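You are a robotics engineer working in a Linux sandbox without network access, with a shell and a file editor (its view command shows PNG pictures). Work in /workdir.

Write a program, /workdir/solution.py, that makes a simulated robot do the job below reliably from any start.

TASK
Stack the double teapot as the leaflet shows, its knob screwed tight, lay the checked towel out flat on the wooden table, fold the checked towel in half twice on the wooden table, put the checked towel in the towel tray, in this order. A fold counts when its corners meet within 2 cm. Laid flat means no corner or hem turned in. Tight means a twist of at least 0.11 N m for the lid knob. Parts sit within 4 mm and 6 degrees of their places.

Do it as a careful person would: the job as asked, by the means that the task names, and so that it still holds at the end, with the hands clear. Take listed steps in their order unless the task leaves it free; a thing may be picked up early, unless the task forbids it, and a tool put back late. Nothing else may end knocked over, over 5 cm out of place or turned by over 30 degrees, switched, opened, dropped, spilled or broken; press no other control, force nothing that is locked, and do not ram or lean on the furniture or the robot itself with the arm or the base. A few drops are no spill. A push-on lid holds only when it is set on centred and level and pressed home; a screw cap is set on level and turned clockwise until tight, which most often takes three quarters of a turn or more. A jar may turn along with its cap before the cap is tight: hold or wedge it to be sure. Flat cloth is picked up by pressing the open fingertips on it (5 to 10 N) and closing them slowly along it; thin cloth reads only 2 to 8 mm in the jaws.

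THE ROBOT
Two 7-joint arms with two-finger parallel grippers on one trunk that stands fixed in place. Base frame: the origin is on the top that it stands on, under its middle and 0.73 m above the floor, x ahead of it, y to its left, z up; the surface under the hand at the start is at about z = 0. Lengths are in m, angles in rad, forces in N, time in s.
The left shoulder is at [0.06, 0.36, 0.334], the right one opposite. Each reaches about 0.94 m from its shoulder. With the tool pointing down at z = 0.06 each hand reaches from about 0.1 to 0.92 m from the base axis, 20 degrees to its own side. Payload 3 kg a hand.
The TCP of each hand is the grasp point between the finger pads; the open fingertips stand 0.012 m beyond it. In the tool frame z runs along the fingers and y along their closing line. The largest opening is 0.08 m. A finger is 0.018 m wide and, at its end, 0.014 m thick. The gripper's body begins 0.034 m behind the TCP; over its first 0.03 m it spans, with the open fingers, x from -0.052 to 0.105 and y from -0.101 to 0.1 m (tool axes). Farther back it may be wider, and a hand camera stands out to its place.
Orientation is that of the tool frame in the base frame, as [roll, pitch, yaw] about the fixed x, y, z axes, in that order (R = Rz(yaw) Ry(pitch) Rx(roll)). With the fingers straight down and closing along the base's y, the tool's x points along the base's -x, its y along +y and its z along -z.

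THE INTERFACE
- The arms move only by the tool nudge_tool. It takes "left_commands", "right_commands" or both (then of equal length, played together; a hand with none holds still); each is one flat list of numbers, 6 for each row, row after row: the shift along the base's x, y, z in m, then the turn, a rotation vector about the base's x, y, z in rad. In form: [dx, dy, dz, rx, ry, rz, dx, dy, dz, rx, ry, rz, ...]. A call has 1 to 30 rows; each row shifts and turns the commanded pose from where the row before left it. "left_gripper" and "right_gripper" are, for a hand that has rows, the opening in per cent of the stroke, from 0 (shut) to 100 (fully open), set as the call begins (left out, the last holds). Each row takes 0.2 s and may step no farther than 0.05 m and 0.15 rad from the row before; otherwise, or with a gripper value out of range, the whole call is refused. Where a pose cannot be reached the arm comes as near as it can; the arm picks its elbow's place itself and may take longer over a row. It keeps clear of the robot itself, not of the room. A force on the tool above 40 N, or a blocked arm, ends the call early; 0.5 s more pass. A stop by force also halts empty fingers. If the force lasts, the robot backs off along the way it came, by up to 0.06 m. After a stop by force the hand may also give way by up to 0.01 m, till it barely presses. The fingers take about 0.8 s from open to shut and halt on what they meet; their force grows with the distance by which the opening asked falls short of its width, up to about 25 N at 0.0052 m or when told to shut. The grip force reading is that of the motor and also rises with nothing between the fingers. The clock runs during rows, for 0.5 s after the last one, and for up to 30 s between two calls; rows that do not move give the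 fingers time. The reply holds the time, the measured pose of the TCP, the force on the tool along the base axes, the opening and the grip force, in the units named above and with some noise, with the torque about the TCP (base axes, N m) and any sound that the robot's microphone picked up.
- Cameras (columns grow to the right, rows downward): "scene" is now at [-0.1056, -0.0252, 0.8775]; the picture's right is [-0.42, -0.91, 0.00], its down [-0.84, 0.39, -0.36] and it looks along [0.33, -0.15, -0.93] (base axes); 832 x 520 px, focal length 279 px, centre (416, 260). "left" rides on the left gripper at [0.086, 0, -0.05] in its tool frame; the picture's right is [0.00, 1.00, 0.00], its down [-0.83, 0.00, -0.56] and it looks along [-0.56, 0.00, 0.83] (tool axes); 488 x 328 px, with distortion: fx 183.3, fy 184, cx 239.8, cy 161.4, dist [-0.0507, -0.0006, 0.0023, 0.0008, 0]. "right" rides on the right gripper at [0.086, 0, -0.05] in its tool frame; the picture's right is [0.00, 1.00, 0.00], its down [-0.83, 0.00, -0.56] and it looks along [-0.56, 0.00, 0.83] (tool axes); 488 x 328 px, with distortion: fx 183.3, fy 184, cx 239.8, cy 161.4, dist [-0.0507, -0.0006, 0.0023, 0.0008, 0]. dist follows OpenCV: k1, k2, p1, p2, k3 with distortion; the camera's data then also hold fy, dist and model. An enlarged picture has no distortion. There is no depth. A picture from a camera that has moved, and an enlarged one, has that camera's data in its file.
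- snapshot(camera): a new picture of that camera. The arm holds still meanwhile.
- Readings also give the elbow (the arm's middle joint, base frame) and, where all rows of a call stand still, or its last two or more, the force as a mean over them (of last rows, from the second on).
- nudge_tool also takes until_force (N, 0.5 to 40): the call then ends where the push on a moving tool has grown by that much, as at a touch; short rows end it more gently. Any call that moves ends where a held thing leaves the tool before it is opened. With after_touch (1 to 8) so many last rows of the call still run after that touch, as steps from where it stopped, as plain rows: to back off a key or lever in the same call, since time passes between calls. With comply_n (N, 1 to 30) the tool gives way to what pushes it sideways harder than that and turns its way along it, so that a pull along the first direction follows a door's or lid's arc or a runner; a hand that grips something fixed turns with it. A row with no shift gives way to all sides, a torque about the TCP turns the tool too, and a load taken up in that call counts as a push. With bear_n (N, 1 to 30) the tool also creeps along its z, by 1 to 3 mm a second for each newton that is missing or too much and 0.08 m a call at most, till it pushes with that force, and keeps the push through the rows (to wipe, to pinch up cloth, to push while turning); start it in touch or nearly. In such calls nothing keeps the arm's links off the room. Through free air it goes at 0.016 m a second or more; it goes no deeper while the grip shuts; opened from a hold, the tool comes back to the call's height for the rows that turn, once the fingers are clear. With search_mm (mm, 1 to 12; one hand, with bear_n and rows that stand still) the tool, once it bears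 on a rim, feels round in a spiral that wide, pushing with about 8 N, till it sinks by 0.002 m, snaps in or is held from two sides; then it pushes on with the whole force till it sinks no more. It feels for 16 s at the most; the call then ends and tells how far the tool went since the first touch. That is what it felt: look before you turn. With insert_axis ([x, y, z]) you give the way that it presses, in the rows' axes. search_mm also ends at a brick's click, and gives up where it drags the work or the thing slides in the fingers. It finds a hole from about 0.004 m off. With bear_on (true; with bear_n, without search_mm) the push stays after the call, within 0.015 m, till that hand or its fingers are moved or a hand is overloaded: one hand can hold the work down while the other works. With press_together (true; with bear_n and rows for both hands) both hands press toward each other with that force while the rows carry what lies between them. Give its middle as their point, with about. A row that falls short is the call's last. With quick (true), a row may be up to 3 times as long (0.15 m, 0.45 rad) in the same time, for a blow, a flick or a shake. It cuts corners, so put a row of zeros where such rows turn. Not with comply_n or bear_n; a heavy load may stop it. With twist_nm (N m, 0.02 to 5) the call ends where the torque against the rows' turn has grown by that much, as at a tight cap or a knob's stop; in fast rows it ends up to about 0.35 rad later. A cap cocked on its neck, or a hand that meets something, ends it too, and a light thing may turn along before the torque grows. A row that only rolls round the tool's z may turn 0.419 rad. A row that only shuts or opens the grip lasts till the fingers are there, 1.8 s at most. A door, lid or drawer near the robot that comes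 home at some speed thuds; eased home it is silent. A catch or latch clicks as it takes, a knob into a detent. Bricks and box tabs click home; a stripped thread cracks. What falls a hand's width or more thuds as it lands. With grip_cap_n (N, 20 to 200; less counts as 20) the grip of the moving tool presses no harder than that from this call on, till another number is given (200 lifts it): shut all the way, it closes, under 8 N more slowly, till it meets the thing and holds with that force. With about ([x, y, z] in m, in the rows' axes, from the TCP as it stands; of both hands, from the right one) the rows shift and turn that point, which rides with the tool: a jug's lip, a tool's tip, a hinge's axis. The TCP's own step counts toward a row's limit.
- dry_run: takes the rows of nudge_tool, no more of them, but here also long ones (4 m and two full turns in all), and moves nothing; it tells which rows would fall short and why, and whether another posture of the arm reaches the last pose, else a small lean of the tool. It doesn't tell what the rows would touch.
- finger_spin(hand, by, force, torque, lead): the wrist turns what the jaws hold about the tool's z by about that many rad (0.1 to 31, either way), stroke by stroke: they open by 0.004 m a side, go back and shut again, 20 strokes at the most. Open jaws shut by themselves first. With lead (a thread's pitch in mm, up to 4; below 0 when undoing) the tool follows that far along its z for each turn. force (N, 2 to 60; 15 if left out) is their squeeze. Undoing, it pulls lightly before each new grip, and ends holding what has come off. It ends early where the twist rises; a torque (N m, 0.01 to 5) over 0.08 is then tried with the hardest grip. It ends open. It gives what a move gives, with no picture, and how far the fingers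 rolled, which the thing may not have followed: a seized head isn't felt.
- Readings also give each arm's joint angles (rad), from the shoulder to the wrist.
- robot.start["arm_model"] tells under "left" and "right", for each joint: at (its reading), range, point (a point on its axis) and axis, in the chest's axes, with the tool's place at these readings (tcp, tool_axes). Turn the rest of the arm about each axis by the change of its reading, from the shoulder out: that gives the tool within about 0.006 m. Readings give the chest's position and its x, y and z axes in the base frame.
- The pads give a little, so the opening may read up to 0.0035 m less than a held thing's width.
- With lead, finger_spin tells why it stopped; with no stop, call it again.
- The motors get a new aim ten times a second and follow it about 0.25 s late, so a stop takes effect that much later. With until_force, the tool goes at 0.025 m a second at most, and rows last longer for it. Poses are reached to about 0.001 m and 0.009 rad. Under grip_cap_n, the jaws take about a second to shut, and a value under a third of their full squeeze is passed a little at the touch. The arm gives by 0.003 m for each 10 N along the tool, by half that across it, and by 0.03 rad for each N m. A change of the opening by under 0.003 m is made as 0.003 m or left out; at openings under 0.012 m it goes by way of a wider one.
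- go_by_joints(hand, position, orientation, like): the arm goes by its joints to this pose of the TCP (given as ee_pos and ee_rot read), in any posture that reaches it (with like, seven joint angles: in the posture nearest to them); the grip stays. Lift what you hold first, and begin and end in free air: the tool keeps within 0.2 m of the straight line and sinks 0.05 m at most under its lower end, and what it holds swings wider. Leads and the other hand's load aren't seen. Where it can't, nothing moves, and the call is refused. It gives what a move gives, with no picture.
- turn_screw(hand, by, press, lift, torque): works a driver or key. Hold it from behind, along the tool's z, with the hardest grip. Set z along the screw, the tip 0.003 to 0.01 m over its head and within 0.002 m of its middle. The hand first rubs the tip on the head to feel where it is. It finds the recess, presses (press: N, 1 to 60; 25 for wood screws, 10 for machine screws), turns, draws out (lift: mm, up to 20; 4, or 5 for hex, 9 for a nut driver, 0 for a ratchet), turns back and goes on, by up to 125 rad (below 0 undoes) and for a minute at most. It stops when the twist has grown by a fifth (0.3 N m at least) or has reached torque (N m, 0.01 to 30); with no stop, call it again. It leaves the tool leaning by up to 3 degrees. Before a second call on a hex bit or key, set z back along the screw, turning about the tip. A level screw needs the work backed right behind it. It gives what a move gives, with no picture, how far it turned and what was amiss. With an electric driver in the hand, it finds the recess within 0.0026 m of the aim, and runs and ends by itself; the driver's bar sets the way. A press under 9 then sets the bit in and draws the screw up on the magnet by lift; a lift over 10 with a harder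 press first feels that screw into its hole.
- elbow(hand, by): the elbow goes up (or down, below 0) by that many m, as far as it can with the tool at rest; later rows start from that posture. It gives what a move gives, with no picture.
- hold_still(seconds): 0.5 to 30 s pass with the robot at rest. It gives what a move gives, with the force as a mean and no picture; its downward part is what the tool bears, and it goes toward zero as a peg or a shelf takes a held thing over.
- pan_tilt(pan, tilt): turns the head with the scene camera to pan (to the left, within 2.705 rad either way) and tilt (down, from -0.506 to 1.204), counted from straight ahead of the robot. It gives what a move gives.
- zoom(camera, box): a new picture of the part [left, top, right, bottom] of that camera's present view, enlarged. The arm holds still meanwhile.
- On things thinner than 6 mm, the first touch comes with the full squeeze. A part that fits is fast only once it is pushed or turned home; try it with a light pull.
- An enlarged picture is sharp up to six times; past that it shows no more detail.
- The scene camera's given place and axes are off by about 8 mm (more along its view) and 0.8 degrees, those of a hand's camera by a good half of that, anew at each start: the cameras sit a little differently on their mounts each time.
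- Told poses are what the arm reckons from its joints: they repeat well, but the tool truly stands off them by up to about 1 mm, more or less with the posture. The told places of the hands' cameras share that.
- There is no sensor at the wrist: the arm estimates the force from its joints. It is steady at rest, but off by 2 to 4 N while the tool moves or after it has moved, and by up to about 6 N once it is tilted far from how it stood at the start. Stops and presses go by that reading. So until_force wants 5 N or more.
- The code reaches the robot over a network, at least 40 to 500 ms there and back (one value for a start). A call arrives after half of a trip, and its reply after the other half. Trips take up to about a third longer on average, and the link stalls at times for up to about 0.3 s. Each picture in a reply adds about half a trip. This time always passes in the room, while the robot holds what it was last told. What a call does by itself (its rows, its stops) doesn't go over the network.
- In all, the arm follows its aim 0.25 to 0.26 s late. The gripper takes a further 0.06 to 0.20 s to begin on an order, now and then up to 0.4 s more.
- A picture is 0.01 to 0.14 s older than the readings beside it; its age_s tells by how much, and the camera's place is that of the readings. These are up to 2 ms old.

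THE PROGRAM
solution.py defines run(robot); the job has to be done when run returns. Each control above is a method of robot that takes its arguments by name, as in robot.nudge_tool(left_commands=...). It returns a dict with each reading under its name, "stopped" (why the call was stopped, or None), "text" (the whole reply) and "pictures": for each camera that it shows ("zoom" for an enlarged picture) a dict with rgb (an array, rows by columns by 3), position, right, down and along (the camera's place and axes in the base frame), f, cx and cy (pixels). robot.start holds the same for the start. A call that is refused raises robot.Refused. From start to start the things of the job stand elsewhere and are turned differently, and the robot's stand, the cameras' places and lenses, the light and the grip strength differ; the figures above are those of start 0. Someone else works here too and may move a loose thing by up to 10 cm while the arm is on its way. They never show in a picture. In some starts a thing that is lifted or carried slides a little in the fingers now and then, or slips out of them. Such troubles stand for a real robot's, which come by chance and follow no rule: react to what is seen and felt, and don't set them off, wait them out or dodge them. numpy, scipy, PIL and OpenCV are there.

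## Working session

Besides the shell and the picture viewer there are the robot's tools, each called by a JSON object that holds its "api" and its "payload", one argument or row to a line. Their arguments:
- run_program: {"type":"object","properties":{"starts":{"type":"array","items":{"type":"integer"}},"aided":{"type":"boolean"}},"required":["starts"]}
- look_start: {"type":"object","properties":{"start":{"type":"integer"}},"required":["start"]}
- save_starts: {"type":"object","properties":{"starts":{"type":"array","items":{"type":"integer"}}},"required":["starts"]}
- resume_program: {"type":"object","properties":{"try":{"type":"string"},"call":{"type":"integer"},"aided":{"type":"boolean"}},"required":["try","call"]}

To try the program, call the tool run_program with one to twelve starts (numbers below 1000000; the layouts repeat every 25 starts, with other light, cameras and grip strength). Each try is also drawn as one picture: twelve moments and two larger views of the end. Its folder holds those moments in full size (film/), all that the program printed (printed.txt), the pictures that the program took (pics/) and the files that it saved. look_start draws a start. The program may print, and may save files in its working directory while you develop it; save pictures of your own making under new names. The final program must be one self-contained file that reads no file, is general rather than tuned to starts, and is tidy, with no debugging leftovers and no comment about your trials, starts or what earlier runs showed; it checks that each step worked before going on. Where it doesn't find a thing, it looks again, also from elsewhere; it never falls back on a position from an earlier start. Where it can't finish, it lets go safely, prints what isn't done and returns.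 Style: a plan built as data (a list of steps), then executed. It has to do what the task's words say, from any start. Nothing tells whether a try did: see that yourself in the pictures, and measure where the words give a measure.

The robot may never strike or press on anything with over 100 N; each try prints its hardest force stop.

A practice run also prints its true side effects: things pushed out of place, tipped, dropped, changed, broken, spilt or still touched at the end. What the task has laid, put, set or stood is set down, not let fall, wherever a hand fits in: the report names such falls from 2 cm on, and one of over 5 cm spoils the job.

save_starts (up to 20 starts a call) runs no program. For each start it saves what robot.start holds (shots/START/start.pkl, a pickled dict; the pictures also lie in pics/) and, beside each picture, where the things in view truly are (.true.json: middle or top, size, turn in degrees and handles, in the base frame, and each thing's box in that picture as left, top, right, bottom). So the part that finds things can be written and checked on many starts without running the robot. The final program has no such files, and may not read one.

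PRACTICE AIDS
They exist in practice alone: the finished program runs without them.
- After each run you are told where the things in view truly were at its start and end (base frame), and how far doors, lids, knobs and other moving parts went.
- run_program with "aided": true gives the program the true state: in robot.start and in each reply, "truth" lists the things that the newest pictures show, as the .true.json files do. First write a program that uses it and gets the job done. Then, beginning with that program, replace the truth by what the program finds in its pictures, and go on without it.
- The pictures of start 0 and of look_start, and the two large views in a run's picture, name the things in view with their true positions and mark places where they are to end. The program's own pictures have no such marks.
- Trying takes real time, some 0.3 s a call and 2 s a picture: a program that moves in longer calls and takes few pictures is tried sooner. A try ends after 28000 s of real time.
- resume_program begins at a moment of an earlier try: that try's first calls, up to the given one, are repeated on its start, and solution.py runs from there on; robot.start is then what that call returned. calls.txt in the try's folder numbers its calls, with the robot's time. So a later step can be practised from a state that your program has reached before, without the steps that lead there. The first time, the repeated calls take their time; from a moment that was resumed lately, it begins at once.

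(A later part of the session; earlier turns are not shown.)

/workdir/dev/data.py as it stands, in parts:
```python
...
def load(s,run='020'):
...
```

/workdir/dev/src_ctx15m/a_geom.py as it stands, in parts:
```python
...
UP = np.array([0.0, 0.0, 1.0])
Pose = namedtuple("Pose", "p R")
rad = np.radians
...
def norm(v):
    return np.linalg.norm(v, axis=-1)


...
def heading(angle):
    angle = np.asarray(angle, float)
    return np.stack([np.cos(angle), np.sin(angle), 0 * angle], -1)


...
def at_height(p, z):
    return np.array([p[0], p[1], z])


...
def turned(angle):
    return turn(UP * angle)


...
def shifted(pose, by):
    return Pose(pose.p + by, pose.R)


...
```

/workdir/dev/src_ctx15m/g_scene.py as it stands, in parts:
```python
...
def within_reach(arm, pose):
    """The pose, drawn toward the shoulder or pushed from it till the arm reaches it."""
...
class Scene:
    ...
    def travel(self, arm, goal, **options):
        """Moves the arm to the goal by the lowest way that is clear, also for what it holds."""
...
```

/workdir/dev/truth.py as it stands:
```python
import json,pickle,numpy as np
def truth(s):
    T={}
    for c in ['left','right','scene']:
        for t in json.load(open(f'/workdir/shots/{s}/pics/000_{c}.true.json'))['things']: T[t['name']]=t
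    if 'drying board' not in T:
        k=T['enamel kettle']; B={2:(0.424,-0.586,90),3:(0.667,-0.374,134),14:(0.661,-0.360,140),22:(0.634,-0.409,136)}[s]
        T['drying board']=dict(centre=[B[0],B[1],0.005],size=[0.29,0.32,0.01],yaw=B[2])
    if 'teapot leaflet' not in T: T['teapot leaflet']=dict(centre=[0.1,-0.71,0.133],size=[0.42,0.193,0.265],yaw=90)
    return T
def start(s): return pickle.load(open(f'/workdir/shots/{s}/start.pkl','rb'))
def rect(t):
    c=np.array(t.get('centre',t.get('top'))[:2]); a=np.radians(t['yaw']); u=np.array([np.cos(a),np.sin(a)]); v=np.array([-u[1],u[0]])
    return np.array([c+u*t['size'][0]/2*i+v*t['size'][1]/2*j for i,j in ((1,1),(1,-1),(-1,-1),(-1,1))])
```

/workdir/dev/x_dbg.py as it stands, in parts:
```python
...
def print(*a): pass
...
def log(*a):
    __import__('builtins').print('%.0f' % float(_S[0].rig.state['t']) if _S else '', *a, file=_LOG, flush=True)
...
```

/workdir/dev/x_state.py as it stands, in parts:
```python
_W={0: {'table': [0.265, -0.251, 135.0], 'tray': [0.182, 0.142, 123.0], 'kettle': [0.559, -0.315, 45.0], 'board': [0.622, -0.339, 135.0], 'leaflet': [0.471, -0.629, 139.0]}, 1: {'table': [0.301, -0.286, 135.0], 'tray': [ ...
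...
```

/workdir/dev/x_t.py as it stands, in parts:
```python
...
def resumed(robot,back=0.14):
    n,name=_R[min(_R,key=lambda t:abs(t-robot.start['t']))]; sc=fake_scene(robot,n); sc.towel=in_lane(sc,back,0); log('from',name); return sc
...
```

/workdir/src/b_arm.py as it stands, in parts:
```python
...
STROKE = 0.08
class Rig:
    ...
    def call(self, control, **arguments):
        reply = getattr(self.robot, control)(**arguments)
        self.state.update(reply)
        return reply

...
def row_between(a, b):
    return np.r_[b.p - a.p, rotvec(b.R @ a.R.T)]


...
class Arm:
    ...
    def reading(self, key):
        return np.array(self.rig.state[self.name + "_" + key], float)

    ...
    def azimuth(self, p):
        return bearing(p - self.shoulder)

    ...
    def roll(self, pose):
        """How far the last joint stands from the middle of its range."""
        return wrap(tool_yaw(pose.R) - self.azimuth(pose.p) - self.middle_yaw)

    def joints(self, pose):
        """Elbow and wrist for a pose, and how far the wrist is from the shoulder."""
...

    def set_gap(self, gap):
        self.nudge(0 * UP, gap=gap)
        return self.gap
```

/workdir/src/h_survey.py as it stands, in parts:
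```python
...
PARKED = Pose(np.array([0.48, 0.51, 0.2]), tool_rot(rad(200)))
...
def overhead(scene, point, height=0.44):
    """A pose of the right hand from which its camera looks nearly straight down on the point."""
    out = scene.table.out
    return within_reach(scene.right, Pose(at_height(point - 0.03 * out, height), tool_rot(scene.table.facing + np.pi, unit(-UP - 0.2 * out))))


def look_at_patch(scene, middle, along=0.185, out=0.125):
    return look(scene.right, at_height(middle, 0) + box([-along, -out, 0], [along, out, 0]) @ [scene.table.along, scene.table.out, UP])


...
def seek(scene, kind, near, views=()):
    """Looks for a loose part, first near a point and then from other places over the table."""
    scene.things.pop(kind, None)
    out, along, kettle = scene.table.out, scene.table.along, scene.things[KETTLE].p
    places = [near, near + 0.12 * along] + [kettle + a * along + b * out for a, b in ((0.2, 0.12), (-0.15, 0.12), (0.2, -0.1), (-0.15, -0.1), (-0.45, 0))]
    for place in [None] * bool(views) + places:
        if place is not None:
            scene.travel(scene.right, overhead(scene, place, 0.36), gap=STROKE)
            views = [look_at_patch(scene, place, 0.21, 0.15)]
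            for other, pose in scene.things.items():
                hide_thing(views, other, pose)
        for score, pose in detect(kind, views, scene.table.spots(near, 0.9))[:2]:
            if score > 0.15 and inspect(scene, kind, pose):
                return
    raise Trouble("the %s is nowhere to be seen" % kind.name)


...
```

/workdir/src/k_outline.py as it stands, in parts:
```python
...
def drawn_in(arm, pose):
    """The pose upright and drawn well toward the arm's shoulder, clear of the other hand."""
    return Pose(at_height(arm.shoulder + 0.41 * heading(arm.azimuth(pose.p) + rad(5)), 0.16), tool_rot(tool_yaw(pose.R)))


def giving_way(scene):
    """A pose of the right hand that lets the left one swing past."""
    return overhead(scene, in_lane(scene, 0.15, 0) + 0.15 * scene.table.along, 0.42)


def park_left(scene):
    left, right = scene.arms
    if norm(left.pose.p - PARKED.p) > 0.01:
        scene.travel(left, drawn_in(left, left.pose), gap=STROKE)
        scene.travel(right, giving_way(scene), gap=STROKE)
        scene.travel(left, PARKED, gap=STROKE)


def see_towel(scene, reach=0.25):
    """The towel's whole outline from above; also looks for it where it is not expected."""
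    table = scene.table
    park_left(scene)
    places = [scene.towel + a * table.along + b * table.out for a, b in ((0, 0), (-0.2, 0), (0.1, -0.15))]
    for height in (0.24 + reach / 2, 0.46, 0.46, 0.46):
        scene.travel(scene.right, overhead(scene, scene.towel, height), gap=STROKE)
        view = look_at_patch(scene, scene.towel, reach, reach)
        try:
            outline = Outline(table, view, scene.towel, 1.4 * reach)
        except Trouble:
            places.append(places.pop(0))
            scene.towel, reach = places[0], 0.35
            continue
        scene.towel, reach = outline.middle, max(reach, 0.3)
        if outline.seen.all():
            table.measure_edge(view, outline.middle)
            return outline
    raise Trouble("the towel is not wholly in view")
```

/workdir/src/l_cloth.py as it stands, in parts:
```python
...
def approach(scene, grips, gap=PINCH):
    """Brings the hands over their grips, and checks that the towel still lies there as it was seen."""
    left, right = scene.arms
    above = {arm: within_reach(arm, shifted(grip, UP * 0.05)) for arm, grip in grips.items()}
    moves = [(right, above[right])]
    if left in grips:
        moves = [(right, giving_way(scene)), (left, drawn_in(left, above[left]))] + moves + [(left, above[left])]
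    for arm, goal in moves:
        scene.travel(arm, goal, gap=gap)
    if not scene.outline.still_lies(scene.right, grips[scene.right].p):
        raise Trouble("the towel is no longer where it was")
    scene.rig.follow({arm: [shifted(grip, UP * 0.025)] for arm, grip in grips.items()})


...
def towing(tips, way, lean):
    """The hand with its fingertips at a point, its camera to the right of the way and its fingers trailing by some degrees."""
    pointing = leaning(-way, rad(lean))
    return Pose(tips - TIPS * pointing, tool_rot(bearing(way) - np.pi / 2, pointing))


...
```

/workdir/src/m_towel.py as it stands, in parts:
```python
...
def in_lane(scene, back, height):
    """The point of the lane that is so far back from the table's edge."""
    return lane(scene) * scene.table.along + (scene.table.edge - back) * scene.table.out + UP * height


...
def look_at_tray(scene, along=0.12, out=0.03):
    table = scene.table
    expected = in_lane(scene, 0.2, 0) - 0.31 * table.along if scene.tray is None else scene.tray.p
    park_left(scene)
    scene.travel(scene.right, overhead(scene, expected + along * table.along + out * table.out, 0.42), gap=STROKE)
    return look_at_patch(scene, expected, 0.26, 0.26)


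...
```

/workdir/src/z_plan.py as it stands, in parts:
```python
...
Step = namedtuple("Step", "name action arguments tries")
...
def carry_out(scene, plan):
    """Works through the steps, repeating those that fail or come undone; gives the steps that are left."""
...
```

```bash
cd /workdir; cat dev/x_state.py | head -60; cat dev/points.txt | tr '\n' ' '; grep -n "TRAY" src/*.py | cut -c1-200; python - <<'E'
import json,glob,numpy as np
for s in range(25):
    for d in (s,s+25,s+50,s+100):
        f=glob.glob('/workdir/shots/%d/pics/*scene*.true.json'%d)
        if f:
            T=json.load(open(f[0])); T=T if isinstance(T,list) else T.get('things',T)
            B=np.array([[0,-1,0],[1,0,0],[0,0,1]]) if s in(2,10,16,24) else np.array([[.70711,-.70711,0],[.70711,.70711,0],[0,0,1]])
            for t in T:
                if 'tray' in t['name']: print(s,np.round(1000*B@t['centre']).astype(int)[:2],{k:v for k,v in t.items() if 'turn' in k or 'yaw' in k})
            break
E
```

```text
_W={0: {'table': [0.265, -0.251, 135.0], 'tray': [0.182, 0.142, 123.0], 'kettle': [0.559, -0.315, 45.0], 'board': [0.622, -0.339, 135.0], 'leaflet': [0.471, -0.629, 139.0]}, 1: {'table': [0.301, -0.286, 135.0], 'tray': [0.246, 0.097, 139.0], 'kettle': [0.594, -0.351, 45.0], 'board': [0.658, -0.375, 135.0], 'leaflet': [0.485, -0.632, 126.0]}, 2: {'table': [0.21, -0.265, 90.0], 'tray': [0.352, 0.113, 65.0], 'kettle': [0.396, -0.524, 0.0], 'board': [0.424, -0.586, 90], 'leaflet': [0.09, -0.705, 93.0]}, 3: {'table': [0.301, -0.286, 135.0], 'tray': [0.204, 0.082, 136.0], 'kettle': [0.605, -0.349, 44.0], 'board': [0.667, -0.374, 134], 'leaflet': [0.462, -0.656, 127.0]}, 4: {'table': [0.265, -0.251, 135.0], 'tray': [0.193, 0.149, 146.0], 'kettle': [0.577, -0.32, 46.0], 'board': [0.641, -0.342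, 136.0], 'leaflet': [0.469, -0.655, 119.0]}, 5: {'table': [0.265, -0.251, 135.0], 'tray': [0.156, 0.129, 133.0], 'kettle': [0.559, -0.315, 45.0], 'board': [0.622, -0.339, 135.0], 'leaflet': [0.49, -0.661, 138.0]}, 6: {'table': [0.265, -0.251, 135.0], 'tray': [0.171, 0.154, 120.0], 'kettle': [0.559, -0.315, 45.0], 'board': [0.622, -0.339, 135.0], 'leaflet': [0.456, -0.608, 137.0]}, 7: {'table': [0.265, -0.251, 135.0], 'tray': [0.191, 0.112, 135.0], 'kettle': [0.559, -0.315, 45.0], 'board': [0.622, -0.339, 135.0], 'leaflet': [0.475, -0.657, 127.0]}, 8: {'table': [0.265, -0.251, 135.0], 'tray': [0.192, 0.142, 139.0], 'kettle': [0.559, -0.315, 45.0], 'board': [0.622, -0.339, 135.0], 'leaflet': [0.46, -0.613, 139.0]}, 9: {'table': [0.23, -0.216, 135.0], 'tray': [0.164, 0.176, 123.0], 'kettle': [0.523, -0.28, 45.0], 'board': [0.587, -0.304, 135.0], 'leaflet': [0.409, -0.563, 140.0]}, 10: {'table': [0.21, -0.265, 90.0], 'tray': [0.362, 0.058, 86.0], 'kettle': [0.372, -0.518, 0.0], 'board': [0.4, -0.58, 90.0], 'leaflet': [0.109, -0.71, 86.0]}, 11: {'table': [0.265, -0.251, 135.0], 'tray': [0.195, 0.131, 128.0], 'kettle': [0.559, -0.315, 45.0], 'board': [0.622, -0.339, 135.0], 'leaflet': [0.407, -0.591, 136.0]}, 12: {'table': [0.265, -0.251, 135.0], 'tray': [0.144, 0.168, 121.0], 'kettle': [0.558, -0.316, 45.0], 'board': [0.622, -0.339, 135.0], 'leaflet': [0.463, -0.617, 135.0]}, 13: {'table': [0.23, -0.216, 135.0], 'tray': [0.152, 0.16, 137.0], 'kettle': [0.523, -0.28, 45.0], 'board': [0.587, -0.304, 135.0], 'leaflet': [0.468, -0.605, 139.0]}, 14: {'table': [0.265, -0.251, 135.0], 'tray': [0.18, 0.158, 138.0], 'kettle': [0.596, -0.341, 50.0], 'board': [0.661, -0.36, 140], 'leaflet': [0.494, -0.611, 134.0]}, 15: {'table': [0.265, -0.251, 135.0], 'tray': [0.172, 0.162, 152.0], 'kettle':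 [0.558, -0.316, 45.0], 'board': [0.622, -0.339, 135.0], 'leaflet': [0.463, -0.623, 127.0]}, 16: {'table': [0.21, -0.265, 90.0], 'tray': [0.418, 0.11, 99.0], 'kettle': [0.374, -0.542, -178.0], 'board': [0.4, -0.58, 90.0], 'leaflet': [0.1, -0.71, 90]}, 17: {'table': [0.265, -0.251, 135.0], 'tray': [0.168, 0.143, 126.0], 'kettle': [0.559, -0.315, 45.0], 'board': [0.622, -0.339, 135.0], 'leaflet': [0.456, -0.652, 125.0]}, 18: {'table': [0.265, -0.251, 135.0], 'tray': [0.134, 0.155, 132.0], 'kettle': [0.581, -0.327, 43.0], 'board': [0.645, -0.353, 133.0], 'leaflet': [0.49, -0.67, 124.0]}, 19: {'table': [0.265, -0.251, 135.0], 'tray': [0.151, 0.179, 141.0], 'kettle': [0.598, -0.35, 46.0], 'board': [0.663, -0.372, 136.0], 'leaflet': [0.48, -0.653, 128.0]}, 20: {'table': [0.265, -0.251, 135.0], 'tray': [0.134, 0.15, 136.0], 'kettle': [0.558, -0.316, 45.0], 'board': [0.622, -0.339, 135.0], 'leaflet': [0.472, -0.639, 145.0]}, 21: {'table': [0.265, -0.251, 135.0], 'tray': [0.165, 0.153, 145.0], 'kettle': [0.558, -0.316, 45.0], 'board': [0.622, -0.339, 135.0], 'leaflet': [0.444, -0.641, 148.0]}, 22: {'table': [0.265, -0.322, 135.0], 'tray': [0.175, 0.12, 137.0], 'kettle': [0.57, -0.386, 46.0], 'board': [0.634, -0.409, 136], 'leaflet': [0.481, -0.71, 143.0]}, 23: {'table': [0.265, -0.251, 135.0], 'tray': [0.154, 0.147, 129.0], 'kettle': [0.559, -0.315, 45.0], 'board': [0.622, -0.339, 135.0], 'leaflet': [0.408, -0.585, 136.0]}, 24: {'table': [0.21, -0.265, 90.0], 'tray': [0.37, 0.083, 96.0], 'kettle': [0.372, -0.518, 0.0], 'board': [0.4, -0.58, 90.0], 'leaflet': [0.112, -0.716, 91.0]}}
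_M={1: [[0.001460704345076894, -0.0019005708639984204, -0.0011617128980864083, -0.0011029715059235976, 0.003560001292428761, 0.003947095407700192], [0.2564350366592407, -0.4681861400604248]], 10: [[0.0007005454510845058, 0.0034854604336435747, 0.007585384554795149, 0.004833541824392102, 0.003543433386985209, 0.0033112612716775414], [0.2013263702392578, -0.32596588134765625]], 11: [[0.005087898771203693, -0.001675686451617526, -0.00366743201447407, 0.0052775696723462604, 0.0022763357288308273, -0.008740352717139821], [0.3494441509246826, -0.4912109375]], 13: [[0.004013422492681804, -0.0003514995100963858, -0.0027160230525114623, -0.004310604752429945, -0.0022462037735713207, -0.0028636886161116783], [0.3161616325378418, -0.43945908546447754]], 2: [[-0.0006386608175324883, -0.0016500302892014718, 0.007064593237508853, -0.006913350508295465, 0.0021758113625074695, 0.004985812470960813], [0.313718318939209, -0.49103546142578125]], 4: [[-0.0007684419439477853, 0.0023641210766639402, 0.0037467081740767227, -0.002584533312808537, -0.002061895876063264, -0.0013012030365492408], [0.2316429615020752, -0.3746260404586792]], 6: [[-0.001266746945986072, -0.0002949712139937294, 0.0044402157842721775, -0.00445977108805703, 0.0012858706409277889, 0.00816326301412588], [0.3240504264831543, -0.47654128074645996]], 8: [[0.0023076328258949935, -0.0009583119514155337, 0.004194120264975241, 0.0015581090625596985, -0.010095919555733128, 0.0009664882646826171], [0.16388893127441406, -0.28063440322875977]], 31: [[0.003460714664445236, -0.00024431552792274474, 0.0023736584096869444, 0.000542540538339503, -0.0037115008887612455, 0.00024248717514556585], [0.19886350631713867, -0.361588716506958]], 32: [[0.0020951243425196614, 0.0006580886558504884, 0.0030506090936541046, 0.004839842640382457, -0.004394721291862144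, 0.002354122715805471], [0.3319437503814697, -0.4992392063140869]], 33: [[-0.0005489243467415829, 0.00038060039746943007, 0.005438106167387989, -0.0025952005677026798, 0.003659712882474869, -0.0006835308600668508], [0.2814640998840332, -0.42860889434814453]], 34: [[-0.0050883443684695325, 0.0008484954004673874, 0.009201442357891628, -0.0017723848436474725, -0.0070272411035735205, -0.010372188929801993], [0.23946332931518555, -0.38840675354003906]], 37: [[0.00035281886928384035, -0.0017595071812830287, 0.013890278952740467, -0.0042570399204683055, -0.008433079212377001, -0.0044054576033081775], [0.35168981552124023, -0.536104679107666]], 27: [[-0.0008058861649390263, -0.005127386994473628, 0.0008147041865958348, -0.0059996546813246895, -0.011846518742160065, 0.003693726416197966], [0.2677779197692871, -0.3832893371582031]], 35: [[0.0036016870168584588, -0.0018134990403518973, -0.0001770212133637707, 0.0007004097431714923, -0.0018887403566148328, -0.0028993518374212496], [0.24146461486816406, -0.46414875984191895]], 16: [[0.0008796949653641771, -0.004467680047210168, 0.004188307723791189, 0.005042001611745353, -0.006932316119353925, 0.004597193647029773], [0.29700756072998047, -0.4538919925689697]], 100: [[-0.0011449545541047086, -0.001592744998650461, -0.003968370781467301, 0.0036432357573211722, 0.0054483221909088445, -0.006862048610526071], [0.31661057472229004, -0.5129595994949341]], 101: [[-0.004103025873613532, -0.0026119164757323864, 0.00334684942877895, -0.007155036544986439, -0.00032664627675911133, 0.0005839737064447073], [0.25606203079223633, -0.42023324966430664]], 102: [[8.558502362007008e-05, -0.0023212612966266285, -0.010771964102216886, -0.012057721532647387, -0.0025383743675396714, -0.008407353901567816], [0.24920225143432617, -0.36212074756622314]], 103: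 [[-0.00040287420858409385, -0.0037164661234113687, 0.005483991888428213, -0.003540390138186623, -0.0006062197744518599, 0.003728016711426199], [0.35482215881347656, -0.5070526599884033]], 104: [[-0.00487423583382584, -0.003000315620640624, -0.001798937730143108, 0.000737080011560183, -0.007403908383186986, -0.0008102794098621825], [0.267789363861084, -0.485379695892334]], 105: [[0.002352446737974272, -0.0030289133083459775, -0.0034232639109695664, 0.001749373589586257, -0.008415760795841144, 0.0022999696616929763], [0.2658271789550781, -0.39308643341064453]], 109: [[0.00011759735947958619, -0.002220453015792969, -0.011222924325576897, -0.0006297804946014329, 0.006466710568849706, 0.006123564609144613], [0.16631078720092773, -0.34029626846313477]], 110: [[0.002271168870765198, 0.0006505628275158708, -0.0033498323697977654, 0.0019726992510558008, 0.016460666811691425, 0.0028176351778031153], [0.28132009506225586, -0.37052297592163086]], 112: [[0.0003911070991397641, 0.0030798754355054296, 0.007552058431072129, 0.004355389633744078, 0.003045263535323631, -0.0013085311122678607], [0.23089003562927246, -0.367260217666626]], 116: [[-0.0007498833527582944, -0.0009712557231177868, 0.00019531864077877945, -0.005669463393519983, -0.007157490522487483, 0.0023615839545040244], [0.22931480407714844, -0.3936433792114258]], 118: [[0.004382982891922086, 0.00043004433436241854, -0.006067237036936137, -0.004781197600135056, -0.00099079417070773, -0.004139308817904887], [0.355802059173584, -0.4708247184753418]], 119: [[0.002232403296758645, 0.002344572861711095, -0.011401341484132802, 0.002349227755371056, -0.0017929024786321277, -0.0053457821523770115], [0.2493000030517578, -0.329953670501709]], 15: [[0.003970227742810639, -0.002901080616541436, 0.007591391195800167, 0.002929693066901034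, -0.00046190595371246374, -0.0021862288603289285], [0.24661016464233398, -0.33079659938812256]], 18: [[-0.004300665224093799, -0.0030877432812698035, -0.002183820370056581, -0.0023346448724087857, 0.006750189059570245, -0.0075040412371170815], [0.2526869773864746, -0.4077773094177246]], 23: [[0.0009469168475947599, -0.0018141761984900018, -0.003666975837140624, -0.012231078634027228, 0.006589598643959122, -0.00380062033945466], [0.13759946823120117, -0.27823495864868164]], 5: [[0.0006619760334324274, -0.0013014350318640996, 0.012111520405268274, 0.001497810705143861, -0.0019764542214078793, 0.005757130649218772], [0.27332305908203125, -0.4509439468383789]], 0: [[-0.0009058748064116283, -0.0009714607627838744, 0.003070968305675352, 0.00354418923304159, -0.0028355465979433346, -0.004849131722844141], [0.20037627220153809, -0.30991625785827637]], 17: [[0.0016255858780250421, -0.00051112181577958, 0.005399004231767806, -0.0029991203613684574, 0.0009683089705204125, -0.0007935475871366592], [0.3449411392211914, -0.5404795408248901]], 22: [[-0.000669106236092276, 0.002736549683645128, -0.0038728055063215862, -0.0005418623885745653, -0.00011832197342026653, 0.0024592380544653986], [0.3603987693786621, -0.5460982322692871]], 3: [[-0.002700228751558375, -0.007823191454590865, 0.005279940623416033, -0.00014621344226448091, 0.0020192484905243234, 0.005524578923287991], [0.24938201904296875, -0.4256768226623535]], 9: [[-0.00026488570687500734, -0.0003005489355786144, -0.004713117602885944, 0.0019427046781482322, -0.0061238984866288735, 0.002843656298151914], [0.302435040473938, -0.540113091468811]]}
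_R={71.2: (6, '095:6:29'), 96.2: (1, '095:1:48'), 69.9: (13, '095:13:29'), 559.3: (31, '100:31:299'), 608.3: (31, '108:31:329'), 411.4: (112, '112:112:249'), 405.1: (105, '112:105:249'), 421.3: (119, '112:119:254'), 429.1: (104, '112:104:297'), 102.6: (5, '095:5:39'), 90.9: (12, '095:12:40'), 63.5: (5, '119:5:25'), 62.9: (6, '119:6:26'), 114.4: (5, '120:5:49'), 157.0: (5, '123:5:78'), 93.1: (5, '120:5:38'), 173.3: (5, '124:5:91'), 97.8: (5, '136:5:42'), 118.2: (5, '136:5:51'), 123.0: (5, '139:5:56'), 114.3: (2, '152:2:46'), 63.8: (22, '152:22:26'), 71.1: (6, '152:6:26'), 66.5: (23, '152:23:28'), 67.5: (9, '152:9:26'), 74.0: (15, '152:15:27'), 97.5: (0, '152:0:48'), 68.2: (5, '152:5:26')}
095:6:29 095:1:48 095:13:29 100:31:299 108:31:329 112:112:249 112:105:249 112:119:254 112:104:297 095:5:39 095:12:40 119:5:25 119:6:26 120:5:49 123:5:78 120:5:38 124:5:91 136:5:42 136:5:51 139:5:56 152:2:46 152:22:26 152:6:26 152:23:28 152:9:26 152:15:27 152:0:48 152:5:26 src/d_shapes.py:82:TRAY_HALF, TRAY_TOP = np.array([0.1025, 0.135]), 0.03
src/d_shapes.py:83:TRAY_RIM = np.vstack([np.linspace(a, b, 25) for a, b in itertools.combinations(box([*-TRAY_HALF, TRAY_TOP], [*TRAY_HALF, TRAY_TOP])[::2], 2)
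src/f_table.py:62:    points = GRID[largest(grown(grown(painted(views, "yellow", GRID + UP * TRAY_TOP), -1), 1))]
src/f_table.py:66:    if np.abs(np.sort(size) - 2 * TRAY_HALF).max() > 0.025:
src/g_scene.py:36:        solids += [(self.leaflet, LEAFLET_SOLID), (self.tray, TRAY_RIM)]
src/m_towel.py:15:    return last - 0.41 if scene.tray is None else (carry(scene.tray, TRAY_RIM) @ along).max(), last
src/m_towel.py:266:    return (np.abs(carry(inverse(scene.tray), points)[..., :2]) - TRAY_HALF).max()Traceback (most recent call last):
  File "<stdin>", line 9, in <module>
KeyError: 'centre'
```

```bash
cd /workdir; grep -v "^_[WMR]=" dev/x_state.py | cut -c1-260; grep -n "def resumed" -A16 dev/x_t.py | cut -c1-240; head -c 600 dev/gen.py; dev/jj 171_start115 339 339
```

```text
42:def resumed(robot,back=0.14):
43-    n,name=_R[min(_R,key=lambda t:abs(t-robot.start['t']))]; sc=fake_scene(robot,n); sc.towel=in_lane(sc,back,0); log('from',name); return sc
44-def state(sc,label,arm=None):
45-    C=tiny(sc,r=0.16); o=getattr(sc,'origin',None)
46-    if o is None: o=sc.origin=C[0]*[1,1,0]
47-    log('  ',label,spread(C),ts(C-o)); return C
48-def packet(robot,n):
49-    sc=fake_scene(robot,n); sc.towel=in_lane(sc,0.14,0); return sc
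50-def shove(sc,arm,start,way,steps,gap,cam=None,label='push',z=0.0005):
51-    cam=way if cam is None else cam
52-    grip=max((grip_at(start,cam*s) for s in (1,-1)),key=lambda g:-abs(arm.roll(g)))
53-    sc.travel(arm,shifted(grip,UP*0.03),gap=gap); press_on(arm,grip,0); arm.nudge(UP*z,1)
54-    for d in steps:
55-        persist(arm.go,shifted(arm.pose,way*d),speed=0.03); state(sc,label)
56-    peek(arm)
57-    arm.go(shifted(arm.pose,-way*0.008),within_reach(arm,shifted(arm.pose,UP*0.05-way*0.008)),speed=0.1)
58-def rel(sc,label,o=None):
"""writes dev/x_state.py: true layouts and the mounts measured in earlier runs"""
import glob,json,re,sys,os; sys.path.insert(0,'/workdir/dev')
from truth import truth,start
W={}
for n in range(25):
    T=truth(n); t=T['towel tray']; k=T['enamel kettle']; b=T['drying board']; l=T['teapot leaflet']; w=T['wooden table']
    W[n]=dict(table=w['top'][:2]+[w['yaw']],tray=t.get('top',t.get('centre'))[:2]+[t['yaw']],kettle=k['centre'][:2]+[k['yaw']],board=b['centre'][:2]+[b['yaw']],leaflet=l['centre'][:2]+[l['yaw']])
M={}
for f in sorted(glob.glob('/workdir/runs/*/mount.json')):
  if int(f.split('/')339 L -0.1 -0.1 -0.2 2.6 -0.0 0.7 0.0 [-21,700,200] el[-194,349,656] g79.7 R -1.3 -0.5 1.9 2.0 0.5 1.2 -1.9 [316,334,245] el[182,-64,602] g4.1
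```

```bash
cd /workdir; python - <<'E'
import sys; sys.path.insert(0,'/workdir/dev'); from sub import sub
sub('k_outline','''        scene.travel(left, drawn_in(left, left.pose), gap=STROKE)
        scene.travel(right, giving_way(scene), gap=STROKE)
        scene.travel(left, PARKED, gap=STROKE)
''','''        with contextlib.suppress(Trouble):
            scene.travel(right, giving_way(scene), gap=STROKE)
        for arm, goal in ((left, drawn_in(left, left.pose)), (right, giving_way(scene)), (left, PARKED)):
            scene.travel(arm, goal, gap=STROKE)
''')
sub('m_towel',"middle = (first + second) / 2 + 0.0025 * across - 0.001 * scene.table.along","middle = (first + second) / 2 + 0.0015 * across")
sub('g_scene','''        start = arm.pose
''','''        start = arm.pose
        if norm(row_between(start, goal)) < 0.004 and abs(options.get("gap", arm.gap) - arm.gap) < 0.003:
            return
''')
E
echo "171:115:339" >> dev/points.txt
cat > dev/x_e.py <<'E'
def run(robot):
    sc=resumed(robot,0.1)
    for n in (15,4,21,6,12,18,20,19,1,3,9,22):
        w=_W[n]['tray']; sc.tray=Pose(np.array([w[0],w[1],0]),turned(rad(w[2]-90-90+90)))
        axis=heading(rad(w[2]-90)); out=[]
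        for aside,ahead in ((-0.005,0),(0.02,0)):
            end = at_height(sc.tray.p + (0.07 + ahead) * axis + aside * np.cross(axis, UP), 0)
            stops = [(end - back * axis + height * UP, axis, lean) for back, height, lean in ((0.175, 0.235, 10), (0.175, 0.195, 15), (0.14, 0.145, 20), (0.03, 0.05, 25), (0, 0.02, 25))]
            poses=[towing(*s) for s in stops]
            r=robot.dry_run(right_commands=np.ravel([row_between(a,b) for a,b in zip([sc.right.pose]+poses,poses)]).tolist())
            out.append(r['text'][:230])
        log(n,w,*out)
E
./mx dev/x_w.py; dev/jj 171_start115 300 339 R | awk 'NR%3==0'
```

```text
302 R -0.1 0.7 0.6 2.3 -0.9 0.5 -0.2 [387,289,17] el[460,-21,541] g79.9
305 R -0.2 0.8 0.8 2.2 -1.1 0.6 -1.5 [297,305,17] el[478,-3,507] g79.9
309 R -1.1 0.2 2.3 2.0 -0.1 1.5 0.4 [133,240,420] el[326,-158,655] g79.9
315 R -1.6 -0.5 2.5 2.4 0.8 0.4 -1.9 [301,249,40] el[191,-24,579] g79.9
318 R -1.6 -0.5 2.4 2.4 0.7 0.5 -2.1 [327,275,65] el[194,-25,581] g79.9
323 R -1.7 -0.6 2.5 2.4 0.8 0.4 -2.2 [328,274,39] el[197,-7,568] g79.9
326 R -1.6 -0.6 2.4 2.2 0.8 0.6 -2.1 [327,329,66] el[184,0,555] g79.9
331 R -2.0 -1.3 2.5 1.0 0.6 1.7 -1.8 [317,436,36] el[244,108,369] g79.9
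334 R -1.9 -1.2 2.4 1.2 0.6 1.6 -1.9 [317,410,21] el[213,100,385] g43.9
337 R -2.0 -1.3 2.4 1.1 0.6 1.6 -1.9 [317,419,21] el[223,104,373] g4.9
```

{"api": "resume_program", "payload": {
  "try": "171_start115",
  "call": 339,
  "aided": true
}}

```text
start 115: the program ran to its end; ended at 575 s after 24 calls; force stops 3, the hardest at 40 N; side effects: check towel is still touched; picture: runs/172_start115/film.png
truly, at the start (base frame, m): enamel kettle middle [0.558, -0.316, 0.06], turned 45.0 degrees; enamel teapot middle [0.643, -0.446, 0.05], turned 45.0 degrees; tea strainer middle [0.787, -0.465, 0.028], turned 79.0 degrees; teapot lid middle [0.863, -0.323, 0.021], turned -40.0 degrees; knob collar middle [0.723, -0.301, 0.014], turned -117.0 degrees; lid knob middle [0.848, -0.405, 0.01], turned 138.0 degrees; checked towel middle [0.343, -0.125, 0.01], its own corners [[0.531, -0.137, 0.001], [0.357, 0.075, 0.001], [0.34, -0.132, 0.013], [0.314, -0.327, 0.002]], 60% lying open; wooden table top [0.265, -0.251, 0.0], turned 135.0 degrees; towel tray top [0.172, 0.162, 0.004], turned 152.0 degrees; drying board middle [0.622, -0.339, 0.005], turned 135.0 degrees; teapot leaflet middle [0.463, -0.623, 0.133], turned 127.0 degrees
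truly, at the end (base frame, m): enamel kettle middle [0.559, -0.315, 0.06], turned 45.0 degrees; enamel teapot middle [0.561, -0.314, 0.142], turned 45.0 degrees; tea strainer middle [0.559, -0.316, 0.167], turned 23.0 degrees; teapot lid middle [0.558, -0.316, 0.207], turned -178.0 degrees; knob collar middle [0.558, -0.317, 0.213], turned 122.0 degrees; lid knob middle [0.558, -0.316, 0.227], turned 16.0 degrees; checked towel middle [0.463, 0.006, 0.152], its own corners [[0.417, 0.043, 0.253], [0.454, 0.068, 0.231], [0.438, 0.066, 0.248], [0.415, 0.047, 0.243]], 8% lying open; wooden table top [0.265, -0.251, 0.0], turned 135.0 degrees; towel tray top [0.172, 0.162, 0.004], turned 152.0 degrees; towel tray middle [0.172, 0.162, 0.015], turned 152.0 degrees
```

```bash
cd /workdir; cut -c1-520 runs/172_*/log.txt
```

```text
574 from 171:115:339
574 15 [0.172, 0.162, 152.0] right hand would fall short: row 4, 5 (row 4: the arm would meet the other arm; short by 0.11 m and 0.052 rad; another posture of the arm reaches the last pose) right hand would fall short: row 4, 5 (row 4: the arm would meet the other arm; short by 0.085 m and 0.052 rad; another posture of the arm reaches the last pose)
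574 4 [0.193, 0.149, 146.0] right hand would fall short: row 4, 5 (row 4: the arm would meet the other arm; short by 0.085 m and 0.052 rad; another posture of the arm reaches the last pose) every row is in reach
574 21 [0.165, 0.153, 145.0] right hand would fall short: row 4, 5 (row 4: the arm would meet the other arm; short by 0.098 m and 0.07 rad; another posture of the arm reaches the last pose) right hand would fall short: row 4, 5 (row 4: the arm would meet the other arm; short by 0.073 m and 0.052 rad; another posture of the arm reaches the last pose)
574 6 [0.171, 0.154, 120.0] right hand would fall short: row 4, 5 (row 4: the arm would meet the other arm; short by 0.098 m and 0.07 rad; another posture of the arm reaches the last pose) every row is in reach
574 12 [0.144, 0.168, 121.0] right hand would fall short: row 4, 5 (row 4: the arm would meet the other arm; short by 0.122 m and 0.07 rad; another posture of the arm reaches the last pose) right hand would fall short: row 4, 5 (row 4: the arm would meet the other arm; short by 0.085 m and 0.052 rad; another posture of the arm reaches the last pose)
574 18 [0.134, 0.155, 132.0] right hand would fall short: row 4, 5 (row 4: the arm would meet the other arm; short by 0.098 m and 0.07 rad; another posture of the arm reaches the last pose) right hand would fall short: row 4, 5 (row 4: the arm would meet the other arm; short by 0.073 m and 0.052 rad; another posture of the arm reaches the last pose)
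574 20 [0.134, 0.15, 136.0] right hand would fall short: row 4, 5 (row 4: the arm would meet the other arm; short by 0.098 m and 0.07 rad; another posture of the arm reaches the last pose) right hand would fall short: row 4, 5 (row 4: the arm would meet the other arm; short by 0.073 m and 0.052 rad; another posture of the arm reaches the last pose)
574 19 [0.151, 0.179, 141.0] right hand would fall short: row 4, 5 (row 4: the arm would meet the other arm; short by 0.134 m and 0.07 rad; another posture of the arm reaches the last pose) right hand would fall short: row 4, 5 (row 4: the arm would meet the other arm; short by 0.11 m and 0.052 rad; another posture of the arm reaches the last pose)
574 1 [0.246, 0.097, 139.0] every row is in reach every row is in reach
574 3 [0.204, 0.082, 136.0] every row is in reach every row is in reach
574 9 [0.164, 0.176, 123.0] right hand would fall short: row 4, 5 (row 4: the arm would meet the other arm; short by 0.134 m and 0.07 rad; another posture of the arm reaches the last pose) right hand would fall short: row 4, 5 (row 4: the arm would meet the other arm; short by 0.098 m and 0.07 rad; another posture of the arm reaches the last pose)
574 22 [0.175, 0.12, 137.0] every row is in reach every row is in reach
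```

```bash
cd /workdir; python - <<'E'
import glob,numpy as np
for f in sorted(glob.glob('runs/17[01]_*/joints.txt'))+sorted(glob.glob('runs/16[5-9]_*/joints.txt'))[:0]:
    a=np.array([l.split() for l in open(f)],float)
    out=[]
    for h,j in (('L',1),('R',8)):
        bad=np.abs(a[:,j+2])>1.2
        e=np.flatnonzero(np.diff(np.r_[0,bad,0]))
        out.append(h+' '+' '.join('%d-%d(%.1f)'%(a[s,0],a[t-1,0],np.abs(a[s:t,j+2]).max()) for s,t in zip(e[::2],e[1::2]))[:90])
    print(f.split('/')[1],len(a),*out)
E
python - <<'E'
import pickle,numpy as np
s=pickle.load(open('/workdir/shots/0/start.pkl','rb'))
print(np.round(s['arm_model']['right']['range'],2).tolist())
E
```

```text
170_start2 40 L  R 
171_start106 250 L  R 283-287(2.3) 307-309(1.8)
171_start107 213 L 254-262(1.5) R 
171_start108 309 L 295-303(2.5) 315-325(2.5) 329-359(2.3) R 
171_start111 217 L  R 
171_start113 30 L  R 
171_start114 218 L 263-271(1.4) R 
171_start115 279 L  R 307-358(2.6) 361-361(1.4)
171_start117 245 L 288-296(1.4) R 
171_start120 244 L 303-311(1.5) R 
171_start121 213 L 254-262(1.4) R 
171_start122 272 L 350-359(1.6) R 
171_start124 162 L  R 112-123(1.7) 160-166(1.3) 170-181(1.7) 218-220(1.2) 228-237(1.7) 244-244(1.3) 262-264(1.8)
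[[-2.86, 2.86], [-1.73, 1.73], [-2.86, 2.86], [0.1, 3.04], [-2.86, 2.86], [-0.58, 3.12], [-3.65, 2.08]]
```

```bash
cd /workdir; python - <<'E'
import sys; sys.path.insert(0,'/workdir/dev'); from sub import sub
sub('b_arm','''    def set_gap(self, gap):''','''    def unwind(self):
        """In free air: brings the elbow back in line with the hand, if it has wandered round."""
        pose, joints, side = self.pose, self.reading("joint angles"), np.sign(-self.shoulder[1])
        if abs(joints[2]) > 0.6:
            upper = self.joints(pose)[0] - self.shoulder
            joints[[0, 1, 2, 4, 6]] = (side * self.azimuth(pose.p), np.arctan2(upper @ heading(self.azimuth(pose.p)), upper[2]),
                                       0, 0, -np.pi / 4 - side * self.roll(pose))
            with contextlib.suppress(self.rig.robot.Refused):
                self.rig.call("go_by_joints", hand=self.name, position=pose.p.tolist(), orientation=self.reading("ee_rot").tolist(), like=joints.tolist())

    def set_gap(self, gap):''')
sub('h_survey','''def look_at_patch(''','''def go_over(scene, point, height):
    scene.travel(scene.right, overhead(scene, point, height), gap=STROKE)
    scene.right.unwind()


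def look_at_patch(''')
sub('h_survey',"scene.travel(scene.right, overhead(scene, place, 0.36), gap=STROKE)","go_over(scene, place, 0.36)")
sub('k_outline',"scene.travel(scene.right, overhead(scene, scene.towel, height), gap=STROKE)","go_over(scene, scene.towel, height)")
sub('m_towel',"scene.travel(scene.right, overhead(scene, expected + along * table.along + out * table.out, 0.42), gap=STROKE)","go_over(scene, expected + along * table.along + out * table.out, 0.42)")
sub('k_outline','''def giving_way(scene):
    """A pose of the right hand that lets the left one swing past."""
    return overhead(scene, in_lane(scene, 0.15, 0) + 0.15 * scene.table.along, 0.42)
''','''def give_way(scene):
    """Takes the right hand to where the left one can swing past."""
    go_over(scene, in_lane(scene, 0.15, 0) + 0.15 * scene.table.along, 0.42)
''')
sub('k_outline','''    left, right = scene.arms
    if norm(left.pose.p - PARKED.p) > 0.01:
        with contextlib.suppress(Trouble):
            scene.travel(right, giving_way(scene), gap=STROKE)
        for arm, goal in ((left, drawn_in(left, left.pose)), (right, giving_way(scene)), (left, PARKED)):
            scene.travel(arm, goal, gap=STROKE)
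''','''    left = scene.left
    if norm(left.pose.p - PARKED.p) > 0.01:
        with contextlib.suppress(Trouble):
            give_way(scene)
        scene.travel(left, drawn_in(left, left.pose), gap=STROKE)
        give_way(scene)
        scene.travel(left, PARKED, gap=STROKE)
        left.unwind()
''')
sub('l_cloth','''    left, right = scene.arms
    above = {arm: within_reach(arm, shifted(grip, UP * 0.05)) for arm, grip in grips.items()}
    moves = [(right, above[right])]
    if left in grips:
        moves = [(right, giving_way(scene)), (left, drawn_in(left, above[left]))] + moves + [(left, above[left])]
    for arm, goal in moves:
        scene.travel(arm, goal, gap=gap)
''','''    above = {arm: within_reach(arm, shifted(grip, UP * 0.05)) for arm, grip in grips.items()}
    if scene.left in grips:
        give_way(scene)
        scene.travel(scene.left, drawn_in(scene.left, above[scene.left]), gap=gap)
    for arm in sorted(grips, key=lambda arm: arm is scene.left):
        scene.travel(arm, above[arm], gap=gap)
''')
E
echo "171:115:308" >> dev/points.txt
cat > dev/x_e.py <<'E'
_wit=way_into_tray
def way_into_tray(sc):
    keep=sc.tray; robot=sc.rig.robot
    for n in (15,4,21,6,12,18,20,19,9):
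        w=_W[n]['tray']
        axis=heading(rad(w[2]-90)); out=[]
        for aside,ahead in ((-0.025,0),(-0.005,0),(0.02,0)):
            end = at_height(np.r_[w[:2],0] + (0.07 + ahead) * axis + aside * np.cross(axis, UP), 0)
            stops = [(end - back * axis + height * UP, axis, lean) for back, height, lean in ((0.175, 0.235, 10), (0.175, 0.195, 15), (0.14, 0.145, 20), (0.03, 0.05, 25), (0, 0.02, 25))]
            poses=[towing(*s) for s in stops]
            r=robot.dry_run(right_commands=np.ravel([row_between(a,b) for a,b in zip([sc.right.pose]+poses,poses)]).tolist())
            out.append(r['text'].replace('right hand would fall short: ','')[:75])
        log(n,w,*out)
    return _wit(sc)
def run(robot):
    sc=resumed(robot,0.15); log(sc.right.reading('joint angles')); sc.right.unwind(); log(sc.right.reading('joint angles'))
    carry_out(sc,[Step('put',put_in_tray,(),1)])
E
./mx dev/x_w.py
```

```text
(no output)
```

{"api": "resume_program", "payload": {
  "try": "171_start115",
  "call": 308,
  "aided": true
}}

```text
start 115: the program ran to its end; ended at 602 s after 71 calls; force stops 3, the hardest at 40 N; side effects: none; picture: runs/173_start115/film.png
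truly, at the start (base frame, m): enamel kettle middle [0.558, -0.316, 0.06], turned 45.0 degrees; enamel teapot middle [0.643, -0.446, 0.05], turned 45.0 degrees; tea strainer middle [0.787, -0.465, 0.028], turned 79.0 degrees; teapot lid middle [0.863, -0.323, 0.021], turned -40.0 degrees; knob collar middle [0.723, -0.301, 0.014], turned -117.0 degrees; lid knob middle [0.848, -0.405, 0.01], turned 138.0 degrees; checked towel middle [0.343, -0.125, 0.01], its own corners [[0.531, -0.137, 0.001], [0.357, 0.075, 0.001], [0.34, -0.132, 0.013], [0.314, -0.327, 0.002]], 60% lying open; wooden table top [0.265, -0.251, 0.0], turned 135.0 degrees; towel tray top [0.172, 0.162, 0.004], turned 152.0 degrees; drying board middle [0.622, -0.339, 0.005], turned 135.0 degrees; teapot leaflet middle [0.463, -0.623, 0.133], turned 127.0 degrees
truly, at the end (base frame, m): enamel kettle middle [0.559, -0.315, 0.06], turned 45.0 degrees; enamel teapot middle [0.561, -0.314, 0.142], turned 45.0 degrees; tea strainer middle [0.559, -0.316, 0.167], turned 23.0 degrees; teapot lid middle [0.558, -0.316, 0.207], turned -178.0 degrees; knob collar middle [0.558, -0.317, 0.213], turned 122.0 degrees; lid knob middle [0.558, -0.316, 0.227], turned 16.0 degrees; checked towel middle [0.194, 0.175, 0.009], its own corners [[0.179, 0.285, 0.011], [0.173, 0.29, 0.005], [0.181, 0.3, 0.005], [0.174, 0.284, 0.009]], 28% lying open; wooden table top [0.265, -0.251, 0.0], turned 135.0 degrees; towel tray top [0.181, 0.18, 0.004], turned 152.0 degrees; towel tray middle [0.181, 0.18, 0.015], turned 152.0 degrees
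```

```bash
cd /workdir; cut -c1-300 runs/173_*/log.txt
```

```text
525 from 171:115:308
525 [-1.333  0.339  2.119  2.253 -0.286  1.286  0.176]
529 [ 0.674 -0.171  0.037  2.265 -0.007  1.241 -0.061]
534   see 0.0311 [168 205 141 192] mis 9 c5 F2 13 [[4,-11,5],[-3,-8,1],[0,0,2],[-1,-13,4]] z22
543   slide [28,23,0]
546   see 0.0313 [167 203 142 190] mis 10 c13 F2 13 [[5,-9,6],[-1,-10,1],[0,0,2],[2,-13,4]] z22
557   slide [-1,59,0]
560   see 0.0308 [166 200 133 193] mis 9 c21 F2 13 [[5,-11,6],[-1,-10,1],[0,0,1],[2,-13,4]] z22
578 15 [0.172, 0.162, 152.0] every row is in reach every row is in reach every row is in reach
578 4 [0.193, 0.149, 146.0] every row is in reach every row is in reach every row is in reach
578 21 [0.165, 0.153, 145.0] every row is in reach every row is in reach every row is in reach
578 6 [0.171, 0.154, 120.0] every row is in reach every row is in reach every row is in reach
578 12 [0.144, 0.168, 121.0] row 3, 4, 5 (row 3: the arm would meet the other arm; short by 0.049 m and  every row is in reach every row is in reach
578 18 [0.134, 0.155, 132.0] row 3, 4, 5 (row 3: the arm would meet the other arm; short by 0.005 m and  every row is in reach every row is in reach
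578 20 [0.134, 0.15, 136.0] row 4, 5 (row 4: the arm would meet the other arm; short by 0.134 m and 0.0 every row is in reach every row is in reach
578 19 [0.151, 0.179, 141.0] row 3, 4, 5 (row 3: the arm would meet the other arm; short by 0.033 m and  every row is in reach every row is in reach
578 9 [0.164, 0.176, 123.0] row 3, 4, 5 (row 3: the arm would meet the other arm; short by 0.051 m and  every row is in reach every row is in reach
```

```bash
cd /workdir; cut -c1-170 runs/171_start108/log.txt | grep -v spike | head -20; dev/rq 1.0 130,560,-40,440 171:108:240
```

```text
22   survey collarerr(-2.5 -5.0 12.1) tilt 4/6
256    call 170 in row 2 (right hand): the torque grew by the amount asked; the commande [] [0.5558, -0.3165, 0.2294]
259 ok find c16 move c16 teapot c37 strainer c58 lid c79 collar c100 knob c121 screw c173
262 ok find c175
292   pinch l 2.4 (F2 z0.1) r 2.9 (F0 z0.0)
325   see 0.1140 [291 386 290 397] mis 16 c204 open 1.0 top 0.01 z [1 1]
325 TROUBLE lay the towel out flat | the towel is not lying flat c175-204
333   see 0.1140 [290 386 291 397] mis 16 c211 open 1.0 top 0.01 z [1 1]
354   pinch l 2.9 (F2 z-0.1) r 2.5 (F0 z-0.1)
386   see 0.1142 [291 375 301 397] mis 18 c238 open 1.0 top 0.012 z [1 1]
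386 TROUBLE lay the towel out flat | the towel is not lying flat c206-238
395   see 0.1144 [291 373 300 398] mis 20 c245 open 1.0 top 0.012 z [1 1]
419   pinch l 2.4 (F2 z0.4) r 2.6 (F-0 z0.5)
452   see 0.1135 [292 388 279 393] mis 19 c272 open 0.99 top 0.008 z [1 7]
452 TROUBLE lay the towel out flat | the towel is not lying flat c240-272
461   see 0.1135 [292 387 283 394] mis 18 c279 open 0.99 top 0.008 z [1 7]
482   pinch l 2.8 (F3 z-0.2) r 2.6 (F1 z-0.3)
516   see 0.1139 [292 380 282 398] mis 19 c306 open 1.0 top 0.015 z [1 1]
516 TROUBLE lay the towel out flat | the towel is not lying flat c274-306
525   see 0.1138 [293 379 283 397] mis 19 c313 open 1.0 top 0.015 z [1 1]
108 240 [[202, -7], [493, -6], [471, 379], [182, 390]]
```

View /workdir/pics/m0.png

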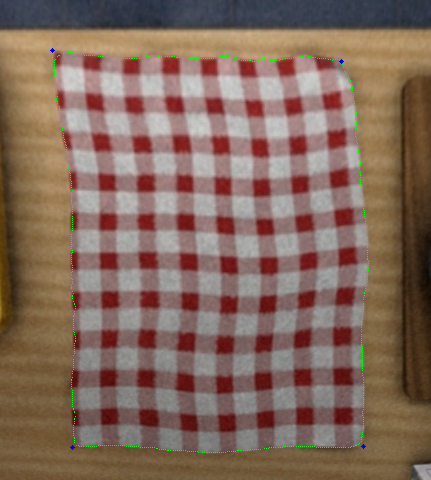

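```bash
cd /workdir; python - <<'E'
import json,numpy as np
d=json.load(open('runs/171_start108/data.json'))
for r in d['look'][:9]: print(r['c'],np.round(r['C']).astype(int).tolist(),np.round(r['quad'])[:,:2].astype(int).tolist(),r['top'])
E
cat dev/rq | head -30; ls runs/171_start108/pics | tail -12
```

```text
177 [[422, 397, 1], [153, 346, 1], [323, 230, 12], [492, 117, 2]] [[312, 82], [486, 118], [420, 393], [150, 343]] 0.034
204 [[187, 391, 1], [204, -6, 1], [493, -6, 1], [476, 384, 1]] [[202, -7], [493, -6], [471, 379], [182, 390]] 0.01
211 [[187, 391, 1], [204, -6, 1], [493, -6, 1], [476, 384, 1]] [[204, -7], [493, -7], [472, 378], [181, 390]] 0.01
238 [[192, 393, 1], [217, -4, 1], [508, 4, 1], [472, 390, 1]] [[217, -3], [508, 4], [487, 378], [186, 392]] 0.012
245 [[192, 393, 1], [217, -4, 1], [508, 4, 1], [472, 390, 1]] [[217, -4], [508, 4], [487, 377], [187, 393]] 0.012
272 [[189, 387, 1], [221, -7, 1], [512, 8, 1], [467, 395, 7]] [[222, -7], [513, 8], [464, 393], [185, 384]] 0.008
279 [[189, 387, 1], [221, -7, 1], [512, 8, 1], [467, 395, 7]] [[221, -7], [513, 9], [466, 393], [184, 385]] 0.008
306 [[199, 401, 1], [213, 2, 1], [505, 4, 1], [481, 386, 1]] [[213, 3], [505, 4], [475, 383], [193, 400]] 0.015
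313 [[199, 401, 1], [213, 2, 1], [505, 4, 1], [481, 386, 1]] [[212, 2], [505, 5], [476, 383], [193, 399]] 0.015
#!/usr/bin/env python
# rq scale RUN_startN:pic ... : rectified pictures with outline and quadrangle
import sys; sys.path.insert(0,'/workdir/dev')
from t_corner import *
from truth import truth
M={int(f.split('start')[1].split('/')[0]):json.load(open(f)) for f in sorted(glob.glob('/workdir/runs/*/mount.json'))}
ims=[]; cell=float(sys.argv[1])/1000; T0,T1,S0,S1=[float(x)/1000 for x in sys.argv[2].split(',')]
for a in sys.argv[3:]:
    run,st,cs=a.split(':'); st=int(st); w=truth(st%25)['wooden table']; f=rad(w['yaw']-90); out,along=heading(f),heading(f-np.pi/2)
    for c in cs.split(','):
        base='/workdir/runs/%s_start%d/pics/%03d_zoom'%(run,st,int(c)); P=json.load(open(base+'.json')); P['rgb']=cv2.imread(base+'.png')[...,::-1].copy()
        v=View(P,np.array(M[st][0]),np.array(M[st][1])); 
        al=np.array(P['along']); mid=np.array(P['position'])-al*P['position'][2]/al[2]
        t,s=np.meshgrid(np.arange(T0,T1,cell),np.arange(S1,S0,-cell)); pts=t[...,None]*along+s[...,None]*out+UP*0.003
        uv=v.project(pts).astype(np.float32); im=cv2.remap(P['rgb'],uv[...,0],uv[...,1],cv2.INTER_LINEAR); im=np.clip(im*(110/im[im.sum(2)>0].mean()),0,255).astype(np.uint8)
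        px=lambda p:(int((p@along-T0)/cell+.5),int((S1-p@out)/cell+.5))
        try:
            o=Outline(table_of(st),v,(T0+T1)/2*along+(S0+S1)/2*out,0.3); q=o.quadrangle(along)
            for p in o.points: cv2.circle(im,px(p),0,(0,255,0),-1)
            for p in q: cv2.circle(im,px(p),2,(0,0,255),-1)
            print(st,c,np.round(1000*q@np.array([along,out]).T).astype(int).tolist())
        except Trouble as e: print(e)
        ims.append(im)
cv2.imwrite('/workdir/pics/m0.png',np.hstack(ims)[...,::-1])
357_zoom.json
357_zoom.png
363_zoom.json
363_zoom.png
386_zoom.json
386_zoom.png
393_zoom.json
393_zoom.png
399_zoom.json
399_zoom.png
422_zoom.json
422_zoom.png
```

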